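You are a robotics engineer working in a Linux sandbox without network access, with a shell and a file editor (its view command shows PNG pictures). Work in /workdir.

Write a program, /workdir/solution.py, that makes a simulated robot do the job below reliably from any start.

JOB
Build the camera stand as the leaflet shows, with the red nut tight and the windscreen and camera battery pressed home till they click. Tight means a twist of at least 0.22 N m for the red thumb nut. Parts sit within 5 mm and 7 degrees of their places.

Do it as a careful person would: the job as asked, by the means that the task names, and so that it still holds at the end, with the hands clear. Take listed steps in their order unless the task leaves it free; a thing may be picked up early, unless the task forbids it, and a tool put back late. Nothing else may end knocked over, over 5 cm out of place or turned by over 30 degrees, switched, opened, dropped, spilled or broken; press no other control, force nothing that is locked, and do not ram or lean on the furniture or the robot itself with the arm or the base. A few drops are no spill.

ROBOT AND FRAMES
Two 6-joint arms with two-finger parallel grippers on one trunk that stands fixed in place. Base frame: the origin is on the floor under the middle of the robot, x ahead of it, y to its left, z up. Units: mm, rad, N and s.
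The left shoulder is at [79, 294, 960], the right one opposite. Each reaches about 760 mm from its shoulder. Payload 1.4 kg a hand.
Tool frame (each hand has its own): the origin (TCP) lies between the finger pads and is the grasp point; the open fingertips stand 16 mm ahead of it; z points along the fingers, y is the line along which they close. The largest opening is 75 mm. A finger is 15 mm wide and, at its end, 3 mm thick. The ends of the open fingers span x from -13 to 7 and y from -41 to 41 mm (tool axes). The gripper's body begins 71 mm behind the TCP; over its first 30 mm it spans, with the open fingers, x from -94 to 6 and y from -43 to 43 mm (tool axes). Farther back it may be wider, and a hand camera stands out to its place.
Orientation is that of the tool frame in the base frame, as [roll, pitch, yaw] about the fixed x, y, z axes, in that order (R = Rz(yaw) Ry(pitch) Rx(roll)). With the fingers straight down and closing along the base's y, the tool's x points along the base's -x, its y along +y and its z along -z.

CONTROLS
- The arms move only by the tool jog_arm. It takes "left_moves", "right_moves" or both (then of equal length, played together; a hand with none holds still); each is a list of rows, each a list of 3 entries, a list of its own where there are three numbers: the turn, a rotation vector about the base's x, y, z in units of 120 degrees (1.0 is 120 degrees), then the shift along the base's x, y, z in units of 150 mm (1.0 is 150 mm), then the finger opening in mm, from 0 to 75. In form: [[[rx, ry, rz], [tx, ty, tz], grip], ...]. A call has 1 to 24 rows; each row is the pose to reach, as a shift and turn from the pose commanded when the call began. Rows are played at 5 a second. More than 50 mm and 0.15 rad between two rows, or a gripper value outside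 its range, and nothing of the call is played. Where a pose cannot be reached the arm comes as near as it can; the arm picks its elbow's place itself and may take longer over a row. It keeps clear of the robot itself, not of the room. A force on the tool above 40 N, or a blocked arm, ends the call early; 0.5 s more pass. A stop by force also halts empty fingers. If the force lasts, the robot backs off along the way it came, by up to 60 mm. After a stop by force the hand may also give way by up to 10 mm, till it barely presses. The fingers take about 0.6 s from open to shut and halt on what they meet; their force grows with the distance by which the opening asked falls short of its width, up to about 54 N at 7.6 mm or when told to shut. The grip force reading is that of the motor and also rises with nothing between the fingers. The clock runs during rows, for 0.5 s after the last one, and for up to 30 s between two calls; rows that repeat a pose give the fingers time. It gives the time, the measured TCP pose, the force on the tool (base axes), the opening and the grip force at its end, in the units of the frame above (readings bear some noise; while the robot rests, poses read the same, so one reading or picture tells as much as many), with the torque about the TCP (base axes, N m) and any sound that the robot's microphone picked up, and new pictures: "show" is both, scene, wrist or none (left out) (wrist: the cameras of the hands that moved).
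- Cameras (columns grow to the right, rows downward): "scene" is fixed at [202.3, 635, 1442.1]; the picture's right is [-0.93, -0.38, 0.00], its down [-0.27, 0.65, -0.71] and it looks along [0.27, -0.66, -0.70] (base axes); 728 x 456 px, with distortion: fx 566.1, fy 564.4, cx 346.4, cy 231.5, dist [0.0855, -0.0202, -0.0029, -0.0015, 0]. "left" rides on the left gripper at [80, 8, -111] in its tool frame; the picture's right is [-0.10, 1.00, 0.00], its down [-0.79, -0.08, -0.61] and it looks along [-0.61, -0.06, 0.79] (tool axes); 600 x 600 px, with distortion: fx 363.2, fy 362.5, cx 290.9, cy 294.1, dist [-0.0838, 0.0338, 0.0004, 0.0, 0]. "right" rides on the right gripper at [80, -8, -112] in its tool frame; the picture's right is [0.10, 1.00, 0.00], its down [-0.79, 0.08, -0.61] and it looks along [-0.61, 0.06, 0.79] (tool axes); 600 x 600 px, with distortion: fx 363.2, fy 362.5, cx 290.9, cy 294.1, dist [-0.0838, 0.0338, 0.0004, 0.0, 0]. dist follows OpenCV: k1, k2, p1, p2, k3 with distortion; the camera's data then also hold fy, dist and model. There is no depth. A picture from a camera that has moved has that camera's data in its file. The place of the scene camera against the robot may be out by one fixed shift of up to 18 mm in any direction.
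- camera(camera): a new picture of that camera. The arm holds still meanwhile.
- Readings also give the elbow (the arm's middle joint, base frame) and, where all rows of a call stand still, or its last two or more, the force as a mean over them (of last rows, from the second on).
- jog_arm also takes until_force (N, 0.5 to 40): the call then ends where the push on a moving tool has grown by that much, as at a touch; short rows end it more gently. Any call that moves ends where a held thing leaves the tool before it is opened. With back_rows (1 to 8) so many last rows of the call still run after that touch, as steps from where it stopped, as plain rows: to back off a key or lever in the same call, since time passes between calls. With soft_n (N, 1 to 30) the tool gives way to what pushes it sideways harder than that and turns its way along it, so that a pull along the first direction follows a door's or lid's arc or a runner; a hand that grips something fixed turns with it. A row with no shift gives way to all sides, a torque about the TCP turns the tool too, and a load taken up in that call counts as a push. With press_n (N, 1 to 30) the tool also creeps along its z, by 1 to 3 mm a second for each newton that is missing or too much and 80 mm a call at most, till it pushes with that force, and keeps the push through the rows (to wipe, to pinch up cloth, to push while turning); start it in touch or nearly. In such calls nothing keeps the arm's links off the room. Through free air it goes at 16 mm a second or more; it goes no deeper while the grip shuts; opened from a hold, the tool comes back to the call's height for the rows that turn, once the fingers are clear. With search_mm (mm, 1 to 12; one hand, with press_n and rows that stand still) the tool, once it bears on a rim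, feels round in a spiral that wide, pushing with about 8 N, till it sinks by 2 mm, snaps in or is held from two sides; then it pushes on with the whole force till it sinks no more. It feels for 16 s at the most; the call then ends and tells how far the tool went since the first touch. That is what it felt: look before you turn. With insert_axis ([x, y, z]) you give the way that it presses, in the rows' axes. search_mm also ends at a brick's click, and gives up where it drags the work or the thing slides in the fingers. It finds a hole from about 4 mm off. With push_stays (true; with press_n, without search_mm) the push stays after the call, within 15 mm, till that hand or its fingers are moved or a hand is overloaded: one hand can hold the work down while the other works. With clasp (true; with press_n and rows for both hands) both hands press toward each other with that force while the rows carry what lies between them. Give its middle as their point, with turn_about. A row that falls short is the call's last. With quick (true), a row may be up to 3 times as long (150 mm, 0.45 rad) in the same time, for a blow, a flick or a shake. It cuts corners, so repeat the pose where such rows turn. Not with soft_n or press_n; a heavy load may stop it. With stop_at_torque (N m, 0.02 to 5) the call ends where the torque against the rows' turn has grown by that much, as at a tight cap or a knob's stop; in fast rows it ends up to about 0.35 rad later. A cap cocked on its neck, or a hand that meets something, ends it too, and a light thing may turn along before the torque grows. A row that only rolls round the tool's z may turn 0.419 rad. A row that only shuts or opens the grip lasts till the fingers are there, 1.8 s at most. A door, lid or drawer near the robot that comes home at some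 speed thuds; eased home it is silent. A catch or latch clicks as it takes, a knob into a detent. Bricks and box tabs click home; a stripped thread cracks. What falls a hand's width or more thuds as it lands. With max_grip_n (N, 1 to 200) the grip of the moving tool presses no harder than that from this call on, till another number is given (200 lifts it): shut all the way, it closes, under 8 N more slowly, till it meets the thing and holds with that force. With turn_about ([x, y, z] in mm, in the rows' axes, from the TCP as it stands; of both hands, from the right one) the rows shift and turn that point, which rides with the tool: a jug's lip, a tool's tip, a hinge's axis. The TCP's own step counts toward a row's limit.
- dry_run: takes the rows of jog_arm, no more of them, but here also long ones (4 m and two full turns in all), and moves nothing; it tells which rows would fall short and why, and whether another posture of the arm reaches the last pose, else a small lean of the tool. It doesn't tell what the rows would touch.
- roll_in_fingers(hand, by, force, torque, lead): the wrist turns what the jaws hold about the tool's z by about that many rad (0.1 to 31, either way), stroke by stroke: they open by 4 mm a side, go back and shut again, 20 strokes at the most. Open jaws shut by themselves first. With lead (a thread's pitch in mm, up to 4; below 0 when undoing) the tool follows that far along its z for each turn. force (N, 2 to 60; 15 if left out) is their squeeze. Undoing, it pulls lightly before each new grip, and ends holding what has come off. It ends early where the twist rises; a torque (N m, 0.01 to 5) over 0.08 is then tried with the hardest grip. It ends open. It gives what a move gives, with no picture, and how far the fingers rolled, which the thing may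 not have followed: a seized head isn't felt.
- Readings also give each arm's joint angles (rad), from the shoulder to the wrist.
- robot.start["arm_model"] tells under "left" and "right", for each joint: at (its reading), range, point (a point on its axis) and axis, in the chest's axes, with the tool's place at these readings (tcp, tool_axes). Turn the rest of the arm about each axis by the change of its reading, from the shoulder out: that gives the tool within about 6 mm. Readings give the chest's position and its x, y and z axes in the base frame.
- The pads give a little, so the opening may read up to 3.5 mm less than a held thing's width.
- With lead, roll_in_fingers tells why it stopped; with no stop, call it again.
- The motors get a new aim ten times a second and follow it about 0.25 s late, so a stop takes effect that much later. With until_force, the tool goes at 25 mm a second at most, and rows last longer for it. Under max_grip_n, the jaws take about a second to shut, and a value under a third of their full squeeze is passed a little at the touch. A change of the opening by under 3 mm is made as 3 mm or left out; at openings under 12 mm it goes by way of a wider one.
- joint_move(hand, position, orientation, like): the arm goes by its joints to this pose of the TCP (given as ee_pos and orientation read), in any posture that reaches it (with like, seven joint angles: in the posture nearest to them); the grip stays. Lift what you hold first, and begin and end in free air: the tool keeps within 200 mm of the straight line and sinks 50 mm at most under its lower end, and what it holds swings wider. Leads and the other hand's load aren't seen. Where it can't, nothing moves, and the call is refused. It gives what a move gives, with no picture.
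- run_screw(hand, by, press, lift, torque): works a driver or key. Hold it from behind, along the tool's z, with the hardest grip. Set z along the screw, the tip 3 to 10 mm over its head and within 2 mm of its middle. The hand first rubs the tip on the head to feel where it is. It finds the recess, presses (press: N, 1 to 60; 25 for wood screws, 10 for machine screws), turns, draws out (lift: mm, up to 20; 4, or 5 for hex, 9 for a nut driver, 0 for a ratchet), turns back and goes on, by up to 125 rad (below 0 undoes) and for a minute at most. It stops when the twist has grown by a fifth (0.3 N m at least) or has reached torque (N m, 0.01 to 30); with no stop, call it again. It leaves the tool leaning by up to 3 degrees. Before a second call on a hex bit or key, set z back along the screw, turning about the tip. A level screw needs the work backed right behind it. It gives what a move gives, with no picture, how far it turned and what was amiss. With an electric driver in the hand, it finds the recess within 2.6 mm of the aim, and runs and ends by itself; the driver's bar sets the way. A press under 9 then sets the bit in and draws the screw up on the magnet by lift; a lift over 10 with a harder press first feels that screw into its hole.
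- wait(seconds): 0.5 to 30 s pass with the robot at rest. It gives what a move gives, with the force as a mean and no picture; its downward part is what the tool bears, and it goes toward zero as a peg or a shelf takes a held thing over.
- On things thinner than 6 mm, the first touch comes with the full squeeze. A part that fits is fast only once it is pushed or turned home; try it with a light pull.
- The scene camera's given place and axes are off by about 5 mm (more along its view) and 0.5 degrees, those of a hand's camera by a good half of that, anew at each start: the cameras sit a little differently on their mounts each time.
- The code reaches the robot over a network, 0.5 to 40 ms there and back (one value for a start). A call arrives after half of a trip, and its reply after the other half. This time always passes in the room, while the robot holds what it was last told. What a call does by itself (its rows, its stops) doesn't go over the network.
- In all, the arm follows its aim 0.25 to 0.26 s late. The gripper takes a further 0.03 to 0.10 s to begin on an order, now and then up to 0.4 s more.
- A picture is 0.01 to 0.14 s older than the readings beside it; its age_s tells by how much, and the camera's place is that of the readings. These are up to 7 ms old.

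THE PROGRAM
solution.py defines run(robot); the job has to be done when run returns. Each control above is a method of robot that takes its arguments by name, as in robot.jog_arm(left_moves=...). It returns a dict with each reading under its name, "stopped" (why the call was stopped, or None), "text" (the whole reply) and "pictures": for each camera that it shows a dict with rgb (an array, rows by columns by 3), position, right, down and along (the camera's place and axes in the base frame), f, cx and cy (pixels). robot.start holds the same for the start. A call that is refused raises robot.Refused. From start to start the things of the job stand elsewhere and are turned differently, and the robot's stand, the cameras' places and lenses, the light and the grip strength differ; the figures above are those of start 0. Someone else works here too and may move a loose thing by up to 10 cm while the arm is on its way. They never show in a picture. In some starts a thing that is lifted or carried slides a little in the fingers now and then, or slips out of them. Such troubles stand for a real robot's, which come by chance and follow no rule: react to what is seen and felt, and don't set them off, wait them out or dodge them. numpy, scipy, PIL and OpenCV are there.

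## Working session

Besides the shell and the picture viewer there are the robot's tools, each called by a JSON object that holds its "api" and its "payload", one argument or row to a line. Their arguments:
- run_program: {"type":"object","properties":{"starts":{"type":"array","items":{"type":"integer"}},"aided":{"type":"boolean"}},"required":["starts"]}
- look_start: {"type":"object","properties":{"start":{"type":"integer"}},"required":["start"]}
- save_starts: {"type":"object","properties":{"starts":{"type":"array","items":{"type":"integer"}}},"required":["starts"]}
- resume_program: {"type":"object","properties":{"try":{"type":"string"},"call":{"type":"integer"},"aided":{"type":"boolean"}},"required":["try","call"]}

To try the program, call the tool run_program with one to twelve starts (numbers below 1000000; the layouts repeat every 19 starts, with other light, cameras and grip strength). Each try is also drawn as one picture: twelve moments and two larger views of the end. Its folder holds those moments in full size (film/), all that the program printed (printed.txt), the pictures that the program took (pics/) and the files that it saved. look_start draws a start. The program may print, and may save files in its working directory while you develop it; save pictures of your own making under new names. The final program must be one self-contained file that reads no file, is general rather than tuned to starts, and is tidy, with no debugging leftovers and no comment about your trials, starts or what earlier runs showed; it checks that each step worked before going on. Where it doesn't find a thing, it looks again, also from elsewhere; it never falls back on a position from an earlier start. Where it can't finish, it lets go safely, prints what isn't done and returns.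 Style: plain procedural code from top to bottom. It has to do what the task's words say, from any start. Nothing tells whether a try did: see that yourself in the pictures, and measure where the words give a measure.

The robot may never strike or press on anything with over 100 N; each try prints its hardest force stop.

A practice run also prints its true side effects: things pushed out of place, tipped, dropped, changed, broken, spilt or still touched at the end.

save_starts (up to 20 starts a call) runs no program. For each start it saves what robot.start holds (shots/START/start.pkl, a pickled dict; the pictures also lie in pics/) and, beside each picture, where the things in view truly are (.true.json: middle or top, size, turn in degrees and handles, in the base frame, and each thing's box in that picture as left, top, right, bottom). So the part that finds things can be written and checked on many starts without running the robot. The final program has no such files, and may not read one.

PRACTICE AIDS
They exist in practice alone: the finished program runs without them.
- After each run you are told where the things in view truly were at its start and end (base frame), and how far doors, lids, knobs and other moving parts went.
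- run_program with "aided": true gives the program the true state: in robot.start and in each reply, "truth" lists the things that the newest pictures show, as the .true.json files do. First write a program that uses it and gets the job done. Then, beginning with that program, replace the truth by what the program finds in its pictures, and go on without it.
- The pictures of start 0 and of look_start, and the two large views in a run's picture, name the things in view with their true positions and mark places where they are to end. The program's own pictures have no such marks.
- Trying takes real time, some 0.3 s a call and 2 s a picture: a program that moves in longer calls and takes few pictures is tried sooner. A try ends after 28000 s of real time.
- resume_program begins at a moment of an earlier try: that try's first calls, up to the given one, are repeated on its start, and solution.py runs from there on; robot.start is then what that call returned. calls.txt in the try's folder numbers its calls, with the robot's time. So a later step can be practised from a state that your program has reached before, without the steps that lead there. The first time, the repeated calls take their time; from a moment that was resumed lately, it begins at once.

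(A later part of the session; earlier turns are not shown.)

{"api": "run_program", "payload": {
  "starts": [12]
}}

```text
start 12: the program ran to its end; ended at 14 s after 20 calls; force stops 0; side effects: none; picture: runs/002_start12/film.png
truly, at the start (base frame, mm): silver post middle [503.0, 225.0, 839.0], turned -90.0 degrees; blue camera arm middle [398.0, 335.0, 755.0], turned 9.0 degrees; black camera middle [246.0, -10.0, 774.0], turned -141.0 degrees; small lamp middle [508.0, -55.0, 776.0], turned -30.0 degrees; white diffuser middle [428.0, -205.0, 770.0], turned -90.0 degrees; silver microphone middle [518.0, -220.0, 789.0], turned -90.0 degrees; red thumb nut middle [279.0, 202.0, 756.0], turned 75.0 degrees; yellow camera battery middle [263.0, -133.0, 751.0], turned -70.0 degrees; orange windscreen middle [226.0, -71.0, 757.0], turned -137.0 degrees; stand plate middle [398.0, 50.0, 767.0], turned -90.0 degrees; grey kit board middle [408.0, 50.0, 755.0], turned -90.0 degrees; stand leaflet middle [698.0, 11.0, 873.0], turned -88.0 degrees
truly, at the end (base frame, mm): silver post middle [503.0, 225.0, 839.0], turned -90.0 degrees; blue camera arm middle [398.0, 335.0, 755.0], turned 9.0 degrees; black camera middle [246.0, -10.0, 774.0], turned -141.0 degrees; small lamp middle [508.0, -55.0, 776.0], turned -30.0 degrees; white diffuser middle [428.0, -205.0, 770.0], turned -90.0 degrees; silver microphone middle [518.0, -220.0, 789.0], turned -90.0 degrees; red thumb nut middle [279.0, 202.0, 756.0], turned 75.0 degrees; yellow camera battery middle [263.0, -133.0, 751.0], turned -70.0 degrees; orange windscreen middle [226.0, -71.0, 757.0], turned -137.0 degrees; stand leaflet middle [698.0, 11.0, 873.0], turned -88.0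 degrees; stand plate middle [398.0, 50.0, 767.0], turned -90.0 degrees; grey kit board middle [408.0, 50.0, 755.0], turned -90.0 degrees; grey tray middle [688.0, 425.0, 760.0], turned -90.0 degrees
1 (row 1: the arm can't take that pose from this posture; short by 27.0 mm and 0.0 rad)
right_ee_pos: [302.0, -299.8, 1000.5]
right_orientation: [3.142, 0.005, 3.137]
right_wrist_force: [2.5, 0.1, -0.7]
right_wrist_torque: [0.0, -0.07, -0.02]
right_width: 74.9
right_gripper_force: 0.1
right_joint angles: [0.0, 0.051, 0.0, 1.691, 1.395, 1.571, 0.005]
right_elbow: [92.9, -300.1, 1224.0]
left joints allow a turn about the tool's z of: [0.0, -0.175]
chest position: [0.0, -0.0, 960.0]
chest axes: [[1.0, 0.0, 0.0], [0.0, 1.0, 0.0], [0.0, 0.0, 1.0]]
dict_keys(['stopped', 'text', 'taken', 'pictures']) taken
time: 13.0
left_ee_pos: [579.3, 41.8, 925.3]
left_orientation: [-3.14, 0.564, -3.14]
left_wrist_force: [-0.7, 0.1, 2.0]
left_wrist_torque: [-0.1, -0.06, -0.09]
left_width: 74.9
left_gripper_force: 0.1
left_joint angles: [0.504, 1.183, 0.0, 0.244, 1.208, 1.831, 0.438]
left_elbow: [291.1, 172.1, 1060.0]
left hand out of reach, approached as far as the arm can: row 1 (row 1: the arm can't take that pose from this posture; short by 26.0 mm and 0.0 rad)
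right_ee_pos: [302.0, -299.8, 1000.5]
right_orientation: [3.142, 0.005, 3.137]
right_wrist_force: [2.8, 0.0, 1.4]
right_wrist_torque: [-0.01, -0.03, -0.04]
right_width: 74.9
right_gripper_force: 0.0
right_joint angles: [0.0, 0.051, 0.0, 1.691, 1.395, 1.571, 0.005]
right_elbow: [92.9, -300.1, 1224.0]
left joints allow a turn about the tool's z of: [0.0, -0.175]
chest position: [0.0, -0.0, 960.0]
chest axes: [[1.0, 0.0, 0.0], [0.0, 1.0, 0.0], [0.0, 0.0, 1.0]]
dict_keys(['stopped', 'text', 'taken', 'pictures']) taken
time: 13.7
left_ee_pos: [578.7, 41.7, 925.2]
left_orientation: [-3.142, 0.562, 3.142]
left_wrist_force: [-0.8, 0.6, 2.1]
left_wrist_torque: [-0.05, -0.01, -0.05]
left_width: 74.9
left_gripper_force: 0.0
left_joint angles: [0.504, 1.183, 0.0, 0.244, 1.211, 1.831, 0.438]
left_elbow: [291.1, 172.1, 1060.0]
left hand out of reach, approached as far as the arm can: row 1 (row 1: the arm can't take that pose from this posture; short by 27.0 mm and 0.035 rad)
right_ee_pos: [302.0, -299.8, 1000.5]
right_orientation: [3.142, 0.005, 3.137]
right_wrist_force: [2.1, -0.1, 0.7]
right_wrist_torque: [-0.02, -0.04, -0.02]
right_width: 74.9
right_gripper_force: 0.1
right_joint angles: [0.0, 0.051, 0.0, 1.691, 1.395, 1.571, 0.005]
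right_elbow: [92.9, -300.1, 1224.0]
left joints allow a turn about the tool's z of: [0.0, -0.175]
chest position: [0.0, -0.0, 960.0]
chest axes: [[1.0, 0.0, 0.0], [0.0, 1.0, 0.0], [0.0, 0.0, 1.0]]
```

```bash
cd /workdir; ls -R runs/002_start12 | head -50; head -70 runs/002_start12/printed.txt; cat runs/002_start12/calls.txt
```

```text
runs/002_start12:
calls.txt
film
film.png
pics
printed.txt
solution.py

runs/002_start12/film:
00_0s.png
01_0s.png
02_5s.png
03_5s.png
04_5s.png
05_5s.png
06_11s.png
07_11s.png
08_11s.png
09_11s.png
10_14s.png
11_14s.png

runs/002_start12/pics:
000_left.json
000_left.png
000_right.json
000_right.png
000_scene.json
000_scene.png
005_left.json
005_left.png
008_left.json
008_left.png
010_left.json
010_left.png
013_left.json
013_left.png
016_left.json
016_left.png
019_left.json
019_left.png
021_left.json
021_left.png
time: 2.2
left_ee_pos: [344.6, 194.2, 969.4]
left_orientation: [3.137, 0.003, 3.136]
left_wrist_force: [-0.6, 0.1, 0.5]
left_wrist_torque: [0.01, 0.03, -0.02]
left_width: 74.9
left_gripper_force: 0.1
left_joint angles: [0.316, 0.279, 0.0, 1.546, 1.314, 1.576, 0.311]
left_elbow: [147.9, 270.9, 1213.9]
right_ee_pos: [302.4, -299.8, 1000.6]
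right_orientation: [3.142, 0.005, 3.137]
right_wrist_force: [5.1, -0.2, 1.6]
right_wrist_torque: [0.03, -0.03, -0.01]
right_width: 74.9
right_gripper_force: 0.0
right_joint angles: [0.0, 0.051, 0.0, 1.691, 1.395, 1.571, 0.007]
right_elbow: [92.9, -300.1, 1224.0]
right joints allow a turn about the tool's z of: [2.094, -2.094]
chest position: [0.0, -0.0, 960.0]
chest axes: [[1.0, 0.0, 0.0], [0.0, 1.0, 0.0], [0.0, 0.0, 1.0]]
time: 3.3
left_ee_pos: [375.1, 197.5, 1012.5]
left_orientation: [3.136, 0.005, -3.141]
left_wrist_force: [-5.4, 0.9, -3.6]
left_wrist_torque: [-0.01, 0.0, 0.06]
left_width: 74.9
left_gripper_force: 0.0
left_joint angles: [0.281, 0.41, 0.0, 1.197, 1.531, 1.576, 0.281]
left_elbow: [180.1, 265.0, 1202.1]
left hand out of reach, approached as far as the arm can: row 3 (row 3: joint 4 at its end (1 is at the shoulder); short by 21.0 mm and 0.0 rad)
right_ee_pos: [302.3, -299.8, 1000.5]
right_orientation: [3.142, 0.005, 3.137]
right_wrist_force: [4.4, 1.1, 1.1]
right_wrist_torque: [-0.03, -0.05, -0.05]
right_width: 74.9
right_gripper_force: 0.1
right_joint angles: [0.0, 0.051, 0.0, 1.691, 1.395, 1.571, 0.007]
right_elbow: [92.9, -300.1, 1224.0]
left joints allow a turn about the tool's z of: [2.443, -1.745]
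chest position: [0.0, -0.0, 960.0]
chest axes: [[1.0, 0.0, 0.0], [0.0, 1.0, 0.0], [0.0, 0.0, 1.0]]
time: 5.2
left_ee_pos: [554.4, 164.9, 990.9]
left_orientation: [-3.136, 0.403, 3.14]
left_wrist_force: [-1.4, -0.4, 1.5]
left_wrist_torque: [-0.03, 0.08, 0.0]
left_width: 74.9
left_gripper_force: 0.1
left_joint angles: [0.278, 1.002, 0.0, 0.279, 1.47, 1.674, 0.255]
left_elbow: [293.0, 233.1, 1102.1]
left hand out of reach, approached as far as the arm can: row 7 (row 7: joint 4 at its end (1 is at the shoulder); short by 11.0 mm and 0.017 rad)
right_ee_pos: [302.2, -299.8, 1000.5]
right_orientation: [3.142, 0.005, 3.137]
right_wrist_force: [3.0, -0.3, 0.7]
right_wrist_torque: [0.01, -0.08, -0.02]
right_width: 74.9
right_gripper_force: 0.1
right_joint angles: [0.0, 0.051, 0.0, 1.691, 1.395, 1.571, 0.007]
right_elbow: [92.9, -300.1, 1224.0]
left joints allow a turn about the tool's z of: [0.524, 0.0]
chest position: [0.0, -0.0, 960.0]
chest axes: [[1.0, 0.0, 0.0], [0.0, 1.0, 0.0], [0.0, 0.0, 1.0]]
dict_keys(['stopped', 'text', 'taken', 'pictures']) taken
time: 6.0
left_ee_pos: [557.4, 163.8, 991.6]
left_orientation: [-3.133, 0.417, 3.14]
left_wrist_force: [-2.9, 0.9, 0.0]
left_wrist_torque: [-0.03, -0.03, 0.02]
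left_width: 74.9
left_gripper_force: 0.1
1 2.2 s jog_arm
2 3.3 s jog_arm
3 5.2 s jog_arm
4 5.3 s camera
5 6.0 s jog_arm
6 6.8 s jog_arm
7 6.9 s camera
8 8.4 s jog_arm
9 8.4 s camera
10 9.2 s jog_arm
11 9.9 s jog_arm
12 9.9 s camera
13 10.7 s jog_arm
14 10.7 s camera
15 11.4 s jog_arm
16 12.2 s jog_arm
17 12.2 s camera
18 13.0 s jog_arm
19 13.0 s camera
20 13.7 s jog_arm
```

View /workdir/runs/002_start12/film.png

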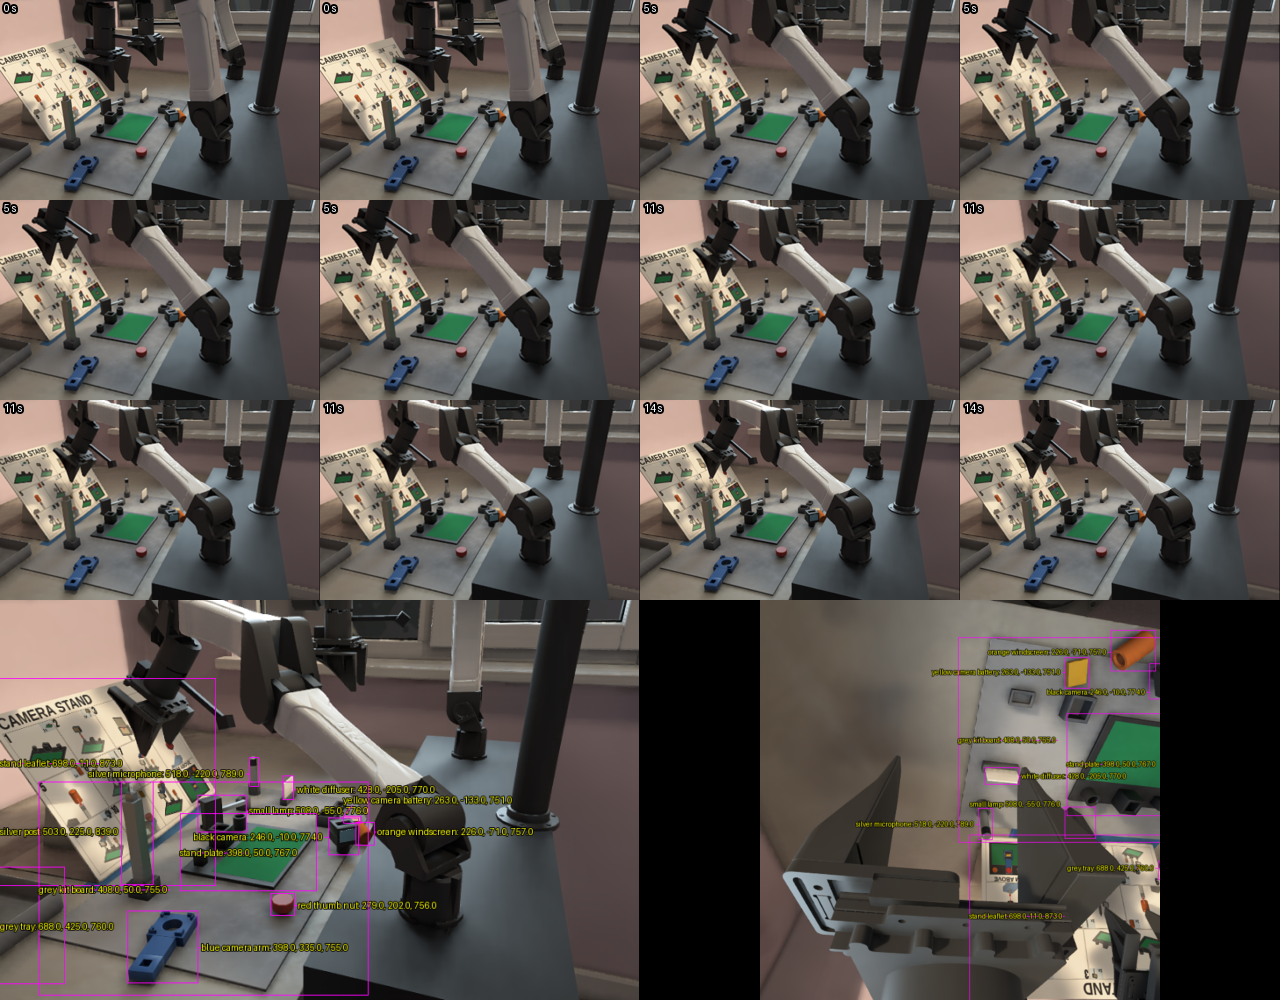

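```bash
cd /workdir; python3 -c "
import cv2,numpy as np,glob
fs=sorted(glob.glob('runs/002_start12/pics/0*_left.png'))[1:]
ims=[cv2.rotate(cv2.imread(f),cv2.ROTATE_180) for f in fs]
cv2.imwrite('tmp/m.png',np.vstack([np.hstack(ims[0:3]),np.hstack(ims[3:6])]))
"
```

```text
(no output)
```

View /workdir/tmp/m.png

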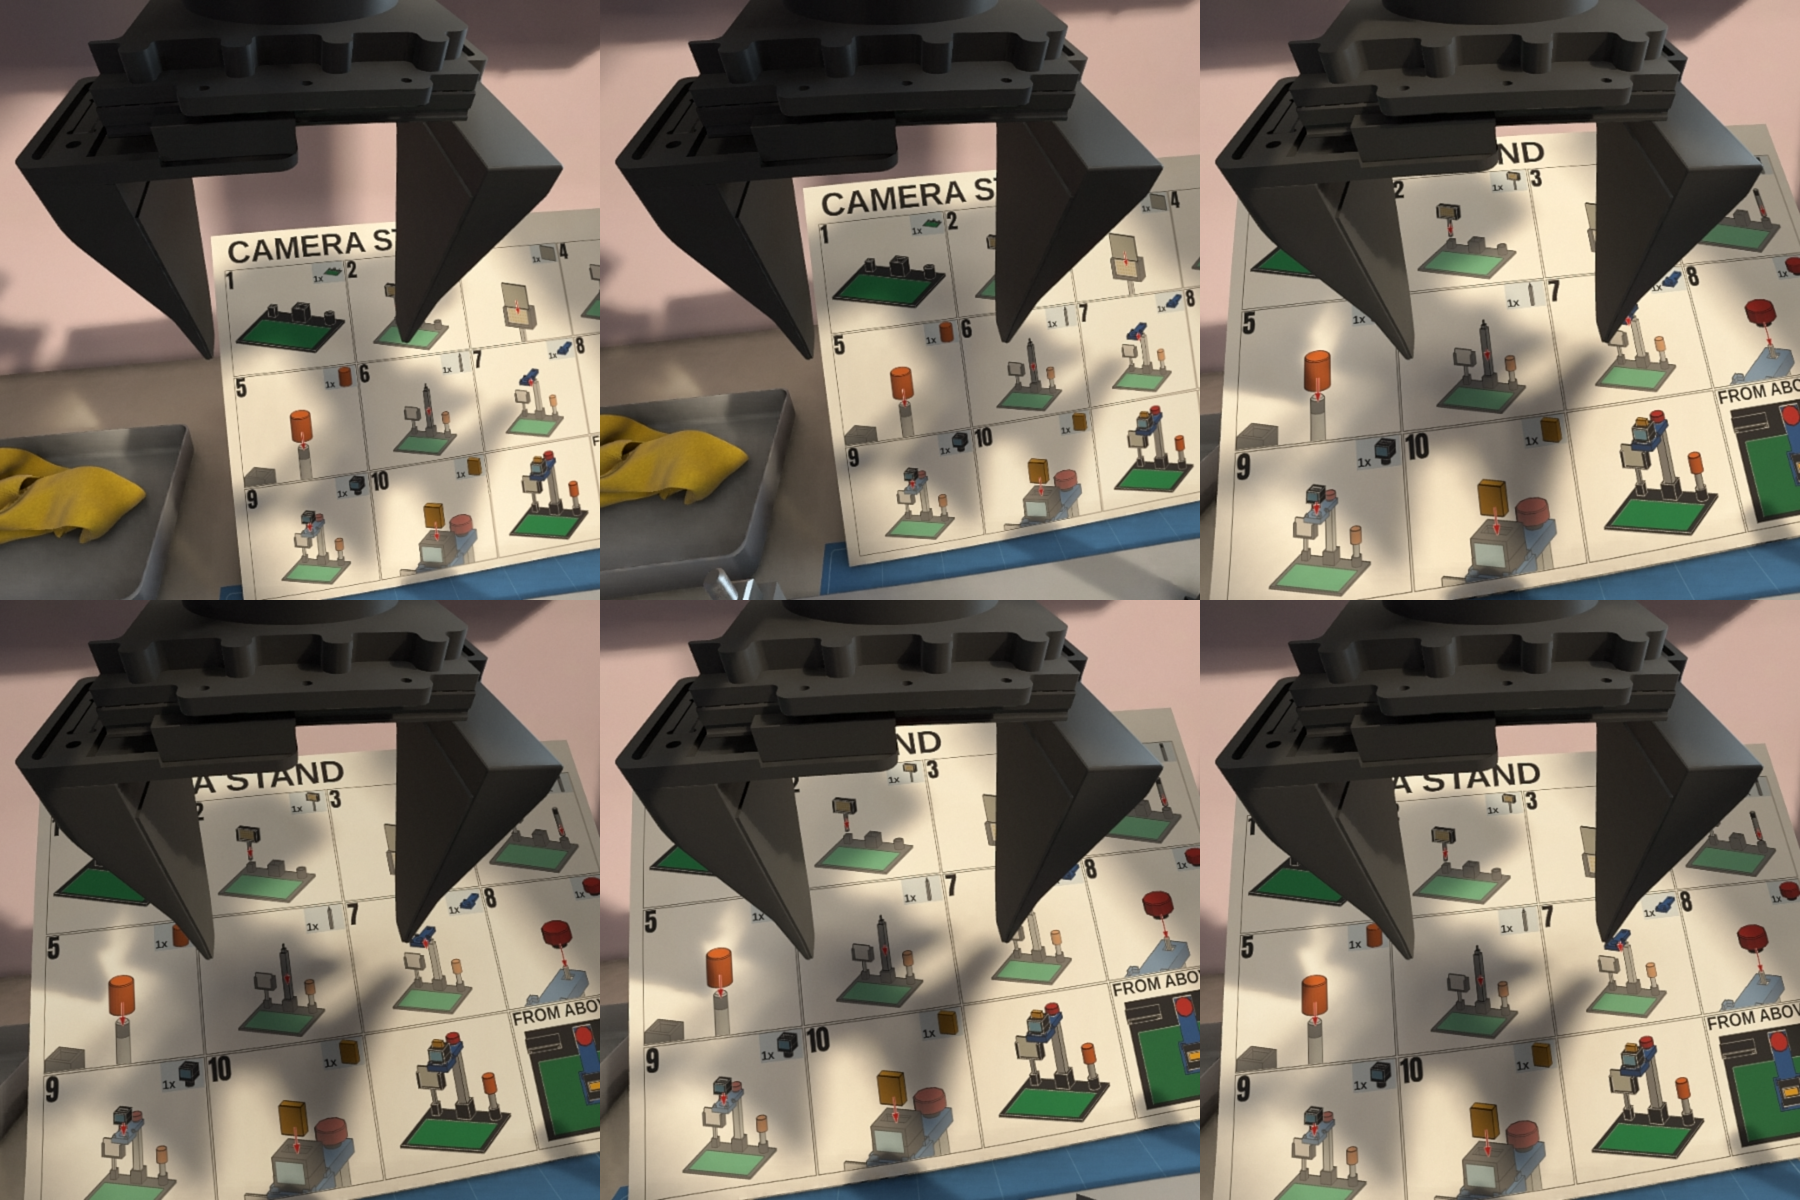

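```bash
cd /workdir; python3 -c "
import pickle,numpy as np
from scipy.spatial.transform import Rotation as Rot
np.set_printoptions(precision=3,suppress=True,linewidth=160)
for s in (0,1,5,12):
  d=pickle.load(open(f'shots/{s}/start.pkl','rb'))
  print(s,d['chest position'],d['left_ee_pos'],d['right_ee_pos'])
  for h in ('left','right'):
    m=d['arm_model'][h]
    P=np.array(m['point']);A=np.array(m['axis']);at=m['at'];t=np.array(m['tcp']);T=np.array(m['tool_axes']).T
    # to zero config
    for i in range(7):
        if i==2: continue
        R=Rot.from_rotvec(-at[i]*A[i]/np.linalg.norm(A[i])).as_matrix()
        for j in range(i+1,7):
            P[j]=P[i]+R@(P[j]-P[i]);A[j]=R@A[j]
        t=P[i]+R@(t-P[i]);T=R@T
    if s<2: print(h);print(np.hstack([P,A]));print(t);print(T)
  for c in ('left','right','scene'):
    p=d['pictures'][c]; print(c,p['f'],p['fy'],p['cx'],p['cy'],p['dist'],p['rgb'].shape)
    if c!='scene':
        R=Rot.from_euler('xyz',d[c+'_orientation']).as_matrix(); print('   ',R.T@(p['position']-d[c+'_ee_pos']),R.T@p['right'],R.T@p['down'],R.T@p['along'])
"
```

```text
0 [0.0, -0.1, 960.0] [346.9, 192.5, 969.1] [262.6, -455.6, 990.8]
left
[[ 60.    300.    -40.9     0.      0.     -1.   ]
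 [ 80.017 299.932   0.      0.      1.      0.   ]
 [ 80.017 299.932   0.      0.      0.      0.   ]
 [ 79.972 299.985 263.982   0.      1.     -0.   ]
 [ 19.976 299.995 509.031   0.      1.     -0.   ]
 [-19.461 299.963 582.936  -1.      0.     -0.   ]
 [ 20.02  264.661 582.974   0.      1.      0.   ]]
[ 63.944 133.632 582.982]
[[ 1.  0. -0.]
 [-0. -0. -1.]
 [-0.  1. -0.]]
right
[[  60.    -300.     -40.9      0.       0.       1.   ]
 [  80.034 -299.946    0.      -0.       1.       0.   ]
 [  80.034 -299.946    0.       0.       0.       0.   ]
 [  79.999 -299.992  263.953   -0.       1.       0.   ]
 [  19.968 -299.953  508.922   -0.       1.       0.   ]
 [ -19.574 -300.014  582.868    1.       0.       0.   ]
 [  19.931 -264.654  582.915   -0.       1.      -0.   ]]
[  63.904 -133.643  582.891]
[[ 1.  0. -0.]
 [ 0. -0.  1.]
 [ 0. -1. -0.]]
left 363.2 362.5 290.9 294.1 [-0.084  0.034  0.     0.     0.   ] (600, 600, 3)
    [  80.132    5.987 -111.535] [-0.098  0.995  0.002] [-0.787 -0.076 -0.613] [-0.61  -0.062  0.79 ]
right 363.2 362.5 290.9 294.1 [-0.084  0.034  0.     0.     0.   ] (600, 600, 3)
    [  79.653   -9.493 -111.531] [0.098 0.995 0.001] [-0.787  0.078 -0.612] [-0.609  0.059  0.791]
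scene 566.1 564.4 346.4 231.5 [ 0.086 -0.02  -0.003 -0.002  0.   ] (456, 728, 3)
1 [0.2, -0.0, 959.9] [267.8, 52.4, 969.6] [300.9, -144.3, 969.4]
left
[[ 60.    300.    -40.9     0.      0.     -1.   ]
 [ 80.012 300.003   0.     -0.      1.      0.   ]
 [ 80.012 300.003   0.      0.      0.      0.   ]
 [ 80.01  299.935 263.996  -0.      1.     -0.   ]
 [ 20.035 299.961 508.936  -0.      1.      0.   ]
 [-19.52  300.034 582.875  -1.     -0.     -0.   ]
 [ 19.997 264.674 582.845  -0.      1.      0.   ]]
[ 64.029 133.715 582.753]
[[ 1. -0.  0.]
 [ 0. -0. -1.]
 [-0.  1. -0.]]
right
[[  60.    -300.     -40.9      0.       0.       1.   ]
 [  80.048 -299.979    0.       0.       1.       0.   ]
 [  80.048 -299.979    0.       0.       0.       0.   ]
 [  79.951 -299.994  263.998    0.       1.      -0.   ]
 [  19.988 -300.001  509.097    0.       1.      -0.   ]
 [ -19.474 -299.981  583.025    1.      -0.       0.   ]
 [  19.973 -264.613  583.038   -0.       1.       0.   ]]
[  63.975 -133.646  583.047]
[[ 1.  0. -0.]
 [-0.  0.  1.]
 [ 0. -1.  0.]]
left 363.2 362.5 290.9 294.1 [-0.084  0.034  0.     0.     0.   ] (600, 600, 3)
    [  81.076    8.614 -111.297] [-0.096  0.995  0.   ] [-0.786 -0.076 -0.613] [-0.61  -0.059  0.79 ]
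right 363.2 362.5 290.9 294.1 [-0.084  0.034  0.     0.     0.   ] (600, 600, 3)
    [  81.252   -7.386 -111.481] [0.099 0.995 0.002] [-0.786  0.079 -0.613] [-0.61   0.059  0.79 ]
scene 473.9 472.4 346.4 231.5 [ 0.086 -0.02  -0.003 -0.002  0.   ] (456, 728, 3)
5 [0.0, 0.1, 960.0] [272.5, 10.6, 969.5] [296.6, -260.5, 1026.2]
left 363.2 362.5 290.9 294.1 [-0.084  0.034  0.     0.     0.   ] (600, 600, 3)
    [  78.941    9.25  -111.559] [-0.097  0.995 -0.001] [-0.787 -0.077 -0.613] [-0.61  -0.059  0.79 ]
right 363.2 362.5 290.9 294.1 [-0.084  0.034  0.     0.     0.   ] (600, 600, 3)
    [  79.403   -6.502 -111.49 ] [0.098 0.995 0.   ] [-0.786  0.077 -0.613] [-0.61  0.06  0.79]
scene 521.6 520.0 346.4 231.5 [ 0.086 -0.02  -0.003 -0.002  0.   ] (456, 728, 3)
12 [0.0, -0.0, 960.0] [344.6, 194.2, 969.4] [322.8, -86.1, 969.4]
left 363.2 362.5 290.9 294.1 [-0.084  0.034  0.     0.     0.   ] (600, 600, 3)
    [  78.407    7.772 -111.601] [-0.097  0.995 -0.   ] [-0.787 -0.077 -0.612] [-0.609 -0.06   0.791]
right 363.2 362.5 290.9 294.1 [-0.084  0.034  0.     0.     0.   ] (600, 600, 3)
    [  78.819   -7.358 -111.546] [0.097 0.995 0.001] [-0.786  0.077 -0.613] [-0.61   0.058  0.79 ]
scene 609.9 607.9 346.4 231.5 [ 0.086 -0.02  -0.003 -0.002  0.   ] (456, 728, 3)
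```

{"api": "look_start", "payload": {
  "start": 11
}}

```text
time: 0.0
left_ee_pos: [247.7, 477.5, 1017.2]
left_orientation: [3.133, 0.0, -3.138]
left_wrist_force: [-0.5, 0.6, 0.2]
left_wrist_torque: [0.02, -0.01, -0.01]
left_width: 75.0
left_gripper_force: 0.1
left_joint angles: [-0.649, 0.08, 0.0, 1.595, 1.463, 1.578, -0.646]
left_elbow: [93.0, 325.0, 1223.0]
right_ee_pos: [272.6, -444.8, 1000.6]
right_orientation: [-3.131, 0.0, 3.136]
right_wrist_force: [-0.3, -0.3, -0.3]
right_wrist_torque: [-0.01, 0.0, 0.03]
right_width: 75.0
right_gripper_force: 0.1
right_joint angles: [-0.511, 0.082, 0.0, 1.658, 1.396, 1.58, -0.504]
right_elbow: [97.0, -320.1, 1223.1]
chest position: [-0.0, -0.0, 960.0]
chest axes: [[1.0, 0.0004, 0.0], [-0.0004, 1.0, 0.0], [0.0, 0.0, 1.0]]
pictures: runs/003_start11/pics/000_scene.png, runs/003_start11/pics/000_right.png, runs/003_start11/pics/000_left.png
```

View /workdir/runs/003_start11/pics/000_scene.png

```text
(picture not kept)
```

```bash
cd /workdir; cat > kin.py <<'EOF'
import numpy as np
from scipy.spatial.transform import Rotation as Rot
np.set_printoptions(precision=3,suppress=True,linewidth=160)
DOWN=np.diag([-1.,1.,-1.])
def rz(a): return Rot.from_euler('z',a,degrees=True).as_matrix()
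def ry(a): return Rot.from_euler('y',a,degrees=True).as_matrix()
def rx(a): return Rot.from_euler('x',a,degrees=True).as_matrix()
LO=np.array([-2.58309,-1.53589,0.03491,-1.53589,0.03491,-2.05949]);HI=np.array([3.01942,2.05949,3.05433,1.53589,3.10669,2.05949])
def model(h):
    s=1 if h=='left' else -1
    P=np.array([[60,300*s,919.1],[80,300*s,960],[80,300*s,1224],[20,300*s,1469],[-19.5,300*s,1542.9],[20,264.65*s,1542.9]])
    A=np.array([[0,0,-s],[0,1,0],[0,1,0],[0,1,0],[-s,0,0],[0,1,0]],float)
    t=np.array([64,133.65*s,1542.9]);T=np.array([[1,0,0],[0,0,-s],[0,s,0]],float)
    return P,A,t,T
def rod(a,q):
    K=np.array([[0,-a[2],a[1]],[a[2],0,-a[0]],[-a[1],a[0],0]])
    return np.eye(3)+np.sin(q)*K+(1-np.cos(q))*K@K
def fk(h,q,full=False):
    P,A,t,T=model(h)
    R=np.eye(3);o=np.zeros(3);ps=[];ax=[]
    for i in range(6):
        ps.append(R@P[i]+o);ax.append(R@A[i])
        Ri=rod(A[i],q[i]);o=o+R@(P[i]-Ri@P[i]);R=R@Ri
    p=R@t+o
    if full: return p,R@T,np.array(ps),np.array(ax)
    return p,R@T
def ik(h,p,R,q0=None):
    q=np.array([0,0.6,1.3,1.2,1.57,0.]) if q0 is None else np.array(q0,float)
    if q0 is None:
        s=1 if h=='left' else -1
        q[0]=-s*np.arctan2(p[1]-300*s,p[0]-60)
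    for it in range(60):
        pp,RR,ps,ax=fk(h,q,True)
        e=np.r_[p-pp,200*Rot.from_matrix(R@RR.T).as_rotvec()]
        if np.linalg.norm(e)<0.05: break
        J=np.vstack([np.cross(ax,pp-ps).T,200*ax.T])
        dq=np.linalg.solve(J.T@J+25*np.eye(6),J.T@e)
        dq*=min(1,0.4/np.abs(dq).max())
        q=np.clip(q+dq,LO,HI)
    return q,np.linalg.norm(e)
EOF
python3 -c "
from kin import *
print(fk('left',[0.318,0.283,1.543,1.307,1.574,0.312]),fk('right',[-0.56, 0.07, 1.71, 1.358, 1.576, -0.555]))
# reach in plane by tilt (tilt + = fingers pointing outward)
for tilt in (-45,-30,-15,0,15,30,45,60,75,90):
  print('tilt',tilt)
  for z in (750,800,850,900,950,1000,1050):
    ok=[r for r in range(100,800,10) if ik('left',np.array([60+r,300,z]),ry(-tilt)@DOWN)[1]<0.5]
    print('  z',z,(ok[0],ok[-1]) if ok else None,end='')
  print()
"
```

```text
(array([346.716, 191.963, 969.064]), array([[-1.   ,  0.006,  0.009],
       [ 0.006,  1.   ,  0.   ],
       [-0.009,  0.   , -1.   ]])) (array([ 262.471, -455.326,  990.904]), array([[-1.   ,  0.005,  0.   ],
       [ 0.005,  1.   , -0.006],
       [-0.   , -0.006, -1.   ]]))
tilt -45
  z 750 (100, 280)  z 800 (100, 260)  z 850 (100, 230)  z 900 (100, 180)  z 950 None  z 1000 None  z 1050 None
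tilt -30
  z 750 (100, 350)  z 800 (100, 340)  z 850 (100, 310)  z 900 (100, 260)  z 950 (100, 170)  z 1000 None  z 1050 None
tilt -15
  z 750 (100, 430)  z 800 (100, 420)  z 850 (100, 390)  z 900 (100, 360)  z 950 (100, 300)  z 1000 None  z 1050 None
tilt 0
  z 750 (100, 490)  z 800 (100, 480)  z 850 (100, 470)  z 900 (100, 450)  z 950 (100, 410)  z 1000 (100, 350)  z 1050 None
tilt 15
  z 750 (120, 550)  z 800 (100, 540)  z 850 (100, 530)  z 900 (100, 520)  z 950 (100, 500)  z 1000 (100, 460)  z 1050 (120, 410)
tilt 30
  z 750 (190, 610)  z 800 (150, 610)  z 850 (100, 600)  z 900 (100, 590)  z 950 (100, 560)  z 1000 (100, 540)  z 1050 (100, 500)
tilt 45
  z 750 (250, 670)  z 800 (240, 670)  z 850 (140, 660)  z 900 (110, 650)  z 950 (100, 630)  z 1000 (100, 610)  z 1050 (100, 580)
tilt 60
  z 750 (330, 720)  z 800 (300, 720)  z 850 (280, 720)  z 900 (180, 710)  z 950 (160, 700)  z 1000 (110, 680)  z 1050 (100, 650)
tilt 75
  z 750 (470, 740)  z 800 (420, 750)  z 850 (340, 750)  z 900 (320, 750)  z 950 (220, 740)  z 1000 (190, 730)  z 1050 (150, 710)
tilt 90
  z 750 (590, 740)  z 800 (560, 760)  z 850 (530, 770)  z 900 (470, 770)  z 950 (340, 770)  z 1000 (240, 770)  z 1050 (220, 750)
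```

```bash
cd /workdir; cat > explib.py <<'EOF'
import cv2, pickle, time
G={}
LOG=[]
def pose(r,h):
    return np.array(r[h+'_ee_pos']), Rot.from_euler('xyz', r[h+'_orientation']).as_matrix()
def joints(r,h): return np.array(r[h+'_joint angles'])[[0,1,3,4,5,6]]
def init(robot):
    G['robot']=robot;G['r']=robot.start
    G['cmd']={h:pose(robot.start,h) for h in('left','right')}
    G['grip']={'left':75,'right':75};G['n']=0
def keep(r,what,**kw):
    G['n']+=1
    LOG.append(dict(n=G['n'],what=what,r={k:v for k,v in r.items() if k!='pictures'},cmd=dict(G['cmd']),**kw))
def play(h,poses,grip=None,**kw):
    grip=G['grip'][h] if grip is None else grip
    G['grip'][h]=grip
    for i in range(0,len(poses),24):
        p0,R0=G['cmd'][h]
        rows=[[list(map(float,Rot.from_matrix(R@R0.T).as_rotvec()/np.radians(120))),list(map(float,(p-p0)/150)),float(grip)] for p,R in poses[i:i+24]]
        r=G['robot'].jog_arm(**{h+'_moves':rows},**kw)
        G['r']=r;G['cmd'][h]=poses[i:i+24][-1]
        extra=[l for l in r['text'].split('\n') if not l.startswith(('left_','right_','chest','time','left joints','right joints'))]
        if r['stopped'] or extra: print('   !!',r['stopped'],extra)
        if r['stopped']: G['cmd'][h]=pose(r,h)
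        keep(r,'jog',h=h)
        if r['stopped']: break
    return r
def line(h,p,R,step=30,turn=0.1,hold=0,**kw):
    p0,R0=G['cmd'][h];d=np.array(p,float)-p0;w=Rot.from_matrix(R@R0.T).as_rotvec()
    n=int(max(np.linalg.norm(d)/step,np.linalg.norm(w)/turn))+1
    ps=[(p0+d*k/n,Rot.from_rotvec(w*k/n).as_matrix()@R0) for k in range(1,n+1)]
    return play(h,ps+ps[-1:]*hold,**kw)
def go(h,p,R,hold=1,**kw):
    p=np.array(p,float)
    q0,e0=ik(h,*G['cmd'][h],joints(G['r'],h))
    q1,e=ik(h,p,R)
    if e>1: print('unreachable',h,p,e);return None
    n=1
    while True:
        ps=[fk(h,q0+(q1-q0)*k/n) for k in range(n+1)]
        if all(np.linalg.norm(a[0]-b[0])<40 and Rot.from_matrix(a[1]@b[1].T).magnitude()<0.12 for a,b in zip(ps,ps[1:])):break
        n+=1
    return play(h,ps[1:]+ps[-1:]*hold,**kw)
def snap(c,tag=''):
    r=G['robot'].camera(camera=c)
    p=r['pictures'][c]
    keep(r,'cam',h=c,tag=tag,pic={k:v for k,v in p.items() if k!='rgb'},reading={k:v for k,v in G['r'].items() if k!='pictures'})
    cv2.imwrite('my_%03d_%s.png'%(G['n'],c),p['rgb'][:,:,::-1])
    return r
def save(): pickle.dump(LOG,open('log.pkl','wb'))
def azim(h,p): return np.degrees(np.arctan2(p[1]-(300 if h=='left' else -300),p[0]-60))
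def ori(yaw,tilt,roll=0): return rz(yaw)@ry(-tilt)@DOWN@rz(roll)
def show(h):
    r=G['r'];p,R=pose(r,h);c=G['cmd'][h]
    print(h,'t',r['time'],'p',p,'err',p-c[0],np.degrees(Rot.from_matrix(R@c[1].T).as_rotvec()),'F',r[h+'_wrist_force'],'T',r[h+'_wrist_torque'],'w',r[h+'_width'],r[h+'_gripper_force'])
EOF
cat > e1.py <<'EOF'
def run(robot):
    init(robot)
    def v(h,p,dyaw,tilt,tag=''):
        r=go(h,p,ori(azim(h,p)+dyaw,tilt))
        if r: show(h);snap(h,tag)
    # start 12 board (408,50)
    go('right',[280,-400,1000],ori(-20,0))
    v('left',[400,300,1000],0,0)
    v('left',[380,200,1000],0,0)
    v('left',[330,100,990],0,0)
    v('left',[430,90,930],0,5)
    v('left',[450,70,860],0,5)
    v('left',[450,70,860],30,5)
    v('left',[440,110,860],30,5)
    v('left',[470,110,830],30,15)
    v('left',[450,10,830],0,25)
    v('left',[380,100,900],0,5)
    v('left',[290,210,810],0,0,'nut')
    v('left',[290,210,800],0,30,'nut')
    v('left',[290,250,900],0,0)
    v('left',[420,340,830],0,0,'arm')
    v('left',[420,340,830],60,0,'arm')
    v('left',[420,340,830],-60,0,'arm')
    v('left',[420,340,800],0,30,'arm')
    v('left',[400,330,1000],0,15)
    v('left',[510,225,1000],0,20,'post')
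    v('left',[510,225,970],0,35,'post')
    v('left',[510,225,970],0,55,'post')
    v('left',[400,330,1000],0,15)
    go('left',[280,400,1000],ori(20,0))
    h='right'
    v(h,[380,-250,990],0,0)
    v(h,[350,-130,990],0,0)
    v(h,[400,-30,920],0,5)
    v(h,[450,20,860],0,10)
    v(h,[450,20,860],-30,10)
    v(h,[500,-60,860],0,15,'lamp')
    v(h,[500,-60,850],-30,20,'lamp')
    v(h,[500,-60,850],30,20,'lamp')
    v(h,[510,-220,880],0,10,'mic')
    v(h,[510,-220,870],0,35,'mic')
    v(h,[440,-200,850],0,0,'diff')
    v(h,[440,-200,850],50,0,'diff')
    v(h,[440,-200,850],-50,0,'diff')
    v(h,[330,-150,840],0,0,'holders')
    v(h,[270,-130,810],0,0,'bat')
    v(h,[240,-70,820],0,0,'wind')
    v(h,[240,-70,820],-50,0,'wind')
    v(h,[260,0,850],0,0,'cam')
    v(h,[260,0,850],50,0,'cam')
    v(h,[260,0,850],-50,0,'cam')
    v(h,[260,0,840],0,30,'cam')
    v(h,[380,-100,950],0,10)
    v(h,[560,-120,900],-10,30,'leaf')
    v(h,[590,-130,870],-10,30,'leaf')
    v(h,[560,-120,960],-10,30,'leaf')
    save()
EOF
cat kin.py explib.py e1.py > solution.py
```

```text
(no output)
```

{"api": "run_program", "payload": {
  "starts": [12],
  "aided": true
}}

```text
start 12: the program ran to its end; ended at 96 s after 96 calls; force stops 0; side effects: none; picture: runs/004_start12/film.png
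truly, at the start (base frame, mm): silver post middle [503.0, 225.0, 839.0], turned -90.0 degrees; blue camera arm middle [398.0, 335.0, 755.0], turned 9.0 degrees; black camera middle [246.0, -10.0, 774.0], turned -141.0 degrees; small lamp middle [508.0, -55.0, 776.0], turned -30.0 degrees; white diffuser middle [428.0, -205.0, 770.0], turned -90.0 degrees; silver microphone middle [518.0, -220.0, 789.0], turned -90.0 degrees; red thumb nut middle [279.0, 202.0, 756.0], turned 75.0 degrees; yellow camera battery middle [263.0, -133.0, 751.0], turned -70.0 degrees; orange windscreen middle [226.0, -71.0, 757.0], turned -137.0 degrees; stand plate middle [398.0, 50.0, 767.0], turned -90.0 degrees; grey kit board middle [408.0, 50.0, 755.0], turned -90.0 degrees; stand leaflet middle [698.0, 11.0, 873.0], turned -88.0 degrees
truly, at the end (base frame, mm): silver post middle [503.0, 225.0, 839.0], turned -90.0 degrees; blue camera arm middle [398.0, 335.0, 755.0], turned 9.0 degrees; black camera middle [247.0, -11.0, 774.0], turned -135.0 degrees; small lamp middle [508.0, -55.0, 776.0], turned -25.0 degrees; white diffuser middle [428.0, -205.0, 770.0], turned -90.0 degrees; silver microphone middle [518.0, -220.0, 789.0], turned -90.0 degrees; red thumb nut middle [279.0, 202.0, 756.0], turned 74.0 degrees; yellow camera battery middle [263.0, -133.0, 751.0], turned -70.0 degrees; orange windscreen middle [226.0, -71.0, 757.0], turned -137.0 degrees; stand leaflet middle [698.0, 11.0, 873.0], turned -88.0 degrees; stand plate middle [398.0, 50.0, 767.0], turned -90.0 degrees; grey kit board middle [408.0, 50.0, 755.0], turned -90.0 degrees
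.04, 0.03] w 74.9 0.0
right t 58.8 p [500.2 -60.  849.7] err [ 0.217  0.009 -0.298] [-0.049 -0.069 -0.337] F [3.0, 1.8, 1.0] T [-0.06, -0.01, -0.02] w 74.9 0.0
right t 61.2 p [ 511.7 -218.9  879.6] err [ 1.739  1.107 -0.387] [ 0.178 -0.167  0.121] F [7.6, 1.3, 0.6] T [-0.02, 0.0, 0.0] w 74.9 0.0
right t 62.8 p [ 509.  -219.8  869.2] err [-0.999  0.2   -0.799] [-0.097  0.382  0.075] F [4.7, 0.4, -0.4] T [0.01, 0.04, -0.03] w 74.9 0.1
right t 64.8 p [ 440.9 -200.7  851.5] err [ 0.9 -0.7  1.5] [ 0.154 -0.493 -0.042] F [-6.0, -1.1, 0.0] T [0.01, 0.0, 0.05] w 74.9 0.0
right t 67.1 p [ 438.9 -201.1  848.7] err [-1.091 -1.102 -1.3  ] [-0.118  0.282 -0.252] F [6.2, 1.4, -0.2] T [-0.01, 0.03, -0.04] w 74.9 0.1
right t 70.9 p [ 439.7 -200.3  849.5] err [-0.293 -0.294 -0.5  ] [ 0.028 -0.021  0.272] F [-1.0, 0.2, 0.2] T [-0.04, 0.01, 0.06] w 74.9 0.1
right t 73.7 p [ 329.8 -150.6  839.6] err [-0.193 -0.596 -0.387] [-0.004  0.195 -0.144] F [4.3, 1.7, -0.4] T [-0.01, 0.06, -0.04] w 74.9 0.0
right t 74.9 p [ 268.3 -130.   808.9] err [-1.7  0.  -1.1] [ 0.16   0.13  -0.053] F [-0.8, -1.2, 0.1] T [-0.01, 0.03, -0.01] w 74.9 0.1
right t 76.1 p [239.6 -69.5 820.1] err [-0.4  0.5  0.1] [ 0.294 -0.275 -0.238] F [-2.3, -3.4, 0.6] T [0.04, -0.03, 0.0] w 74.9 0.0
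right t 78.5 p [238.9 -70.9 819.6] err [-1.088 -0.857 -0.401] [-0.211  0.163  0.544] F [2.1, 2.5, -0.7] T [0.02, 0.04, 0.05] w 74.9 0.1
right t 80.9 p [261.4  -0.7 849.7] err [ 1.4 -0.7 -0.3] [ 0.314 -0.252 -0.413] F [-0.5, -0.7, 0.1] T [0.0, 0.03, 0.0] w 74.9 0.0
right t 83.3 p [260.   -1.3 849.9] err [ 0.002 -1.299 -0.103] [-0.009  0.032 -0.221] F [-1.8, -4.0, 0.0] T [0.01, -0.03, -0.02] w 74.9 0.1
right t 87.2 p [259.9  -0.4 849.7] err [-0.099 -0.398 -0.303] [ 0.104 -0.104  0.485] F [1.3, 1.8, -0.2] T [0.01, -0.02, 0.06] w 74.9 0.1
right t 89.8 p [259.8  -0.6 839.3] err [-0.191 -0.587 -0.683] [-0.378  0.218 -0.429] F [2.4, 2.2, -1.2] T [-0.01, 0.04, -0.04] w 74.9 0.1
right t 91.7 p [ 381.2 -101.3  950.4] err [ 1.224 -1.285  0.414] [ 0.133 -0.149  0.12 ] F [-4.6, -2.5, -2.4] T [0.05, -0.02, 0.02] w 74.9 0.0
right t 93.5 p [ 559.6 -120.6  900.6] err [-0.395 -0.598  0.603] [ 0.005 -0.196  0.474] F [4.4, 1.2, 0.4] T [0.04, 0.01, 0.05] w 74.9 0.0
right t 94.7 p [ 588.9 -130.6  869.8] err [-1.093 -0.597 -0.197] [-0.076 -0.032  0.054] F [-8.5, -2.4, -0.6] T [0.0, 0.03, 0.03] w 74.9 0.0
right t 96.1 p [ 560.3 -120.2  957.8] err [ 0.309 -0.196 -2.195] [-0.046  0.145  0.021] F [0.6, -1.0, -2.6] T [-0.01, -0.04, 0.01] w 74.9 0.1
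```

```bash
cd /workdir; ls runs; ls runs/004*| head -20
```

```text
002_start12
003_start11
004_start12
calls.txt
film
film.png
log.pkl
my_003_left.png
my_005_left.png
my_007_left.png
my_009_left.png
my_011_left.png
my_013_left.png
my_015_left.png
my_017_left.png
my_019_left.png
my_021_left.png
my_023_left.png
my_025_left.png
my_027_left.png
my_029_left.png
my_031_left.png
my_033_left.png
```

```bash
cd /workdir; cat > mont.py <<'EOF'
import sys,cv2,numpy as np,glob,os
def mont(fs,out='tmp/m.png',cols=3,crop=None,scale=1.0,rot=True,gamma=1.0):
    ims=[]
    for f in fs:
        im=cv2.imread(f) if isinstance(f,str) else f
        if crop: im=im[crop[1]:crop[3],crop[0]:crop[2]]
        if gamma!=1: im=(255*(im/255.)**gamma).astype(np.uint8)
        if rot: im=cv2.rotate(im,cv2.ROTATE_180)
        if scale!=1: im=cv2.resize(im,None,fx=scale,fy=scale,interpolation=cv2.INTER_CUBIC if scale>1 else cv2.INTER_AREA)
        im=np.ascontiguousarray(im)
        if isinstance(f,str): cv2.putText(im,os.path.basename(f)[:-4],(3,14),0,0.5,(0,255,255),1)
        ims.append(im)
    H=max(i.shape[0] for i in ims);W=max(i.shape[1] for i in ims)
    ims=[cv2.copyMakeBorder(i,0,H-i.shape[0],0,W-i.shape[1],0) for i in ims]
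    while len(ims)%cols: ims.append(np.zeros_like(ims[0]))
    cv2.imwrite(out,np.vstack([np.hstack(ims[i:i+cols]) for i in range(0,len(ims),cols)]))
EOF
python3 -c "
from mont import *
fs=sorted(glob.glob('runs/004_start12/my_*.png'))
print(len(fs))
mont(fs[0:9],'tmp/m0.png',3,(0,0,600,480),gamma=0.7)
mont(fs[9:21],'tmp/m1.png',3,(0,0,600,450),gamma=0.7)
mont(fs[21:33],'tmp/m2.png',3,(0,0,600,450),gamma=0.7)
mont(fs[33:],'tmp/m3.png',3,(0,0,600,450),gamma=0.7)
"
```

```text
47
```

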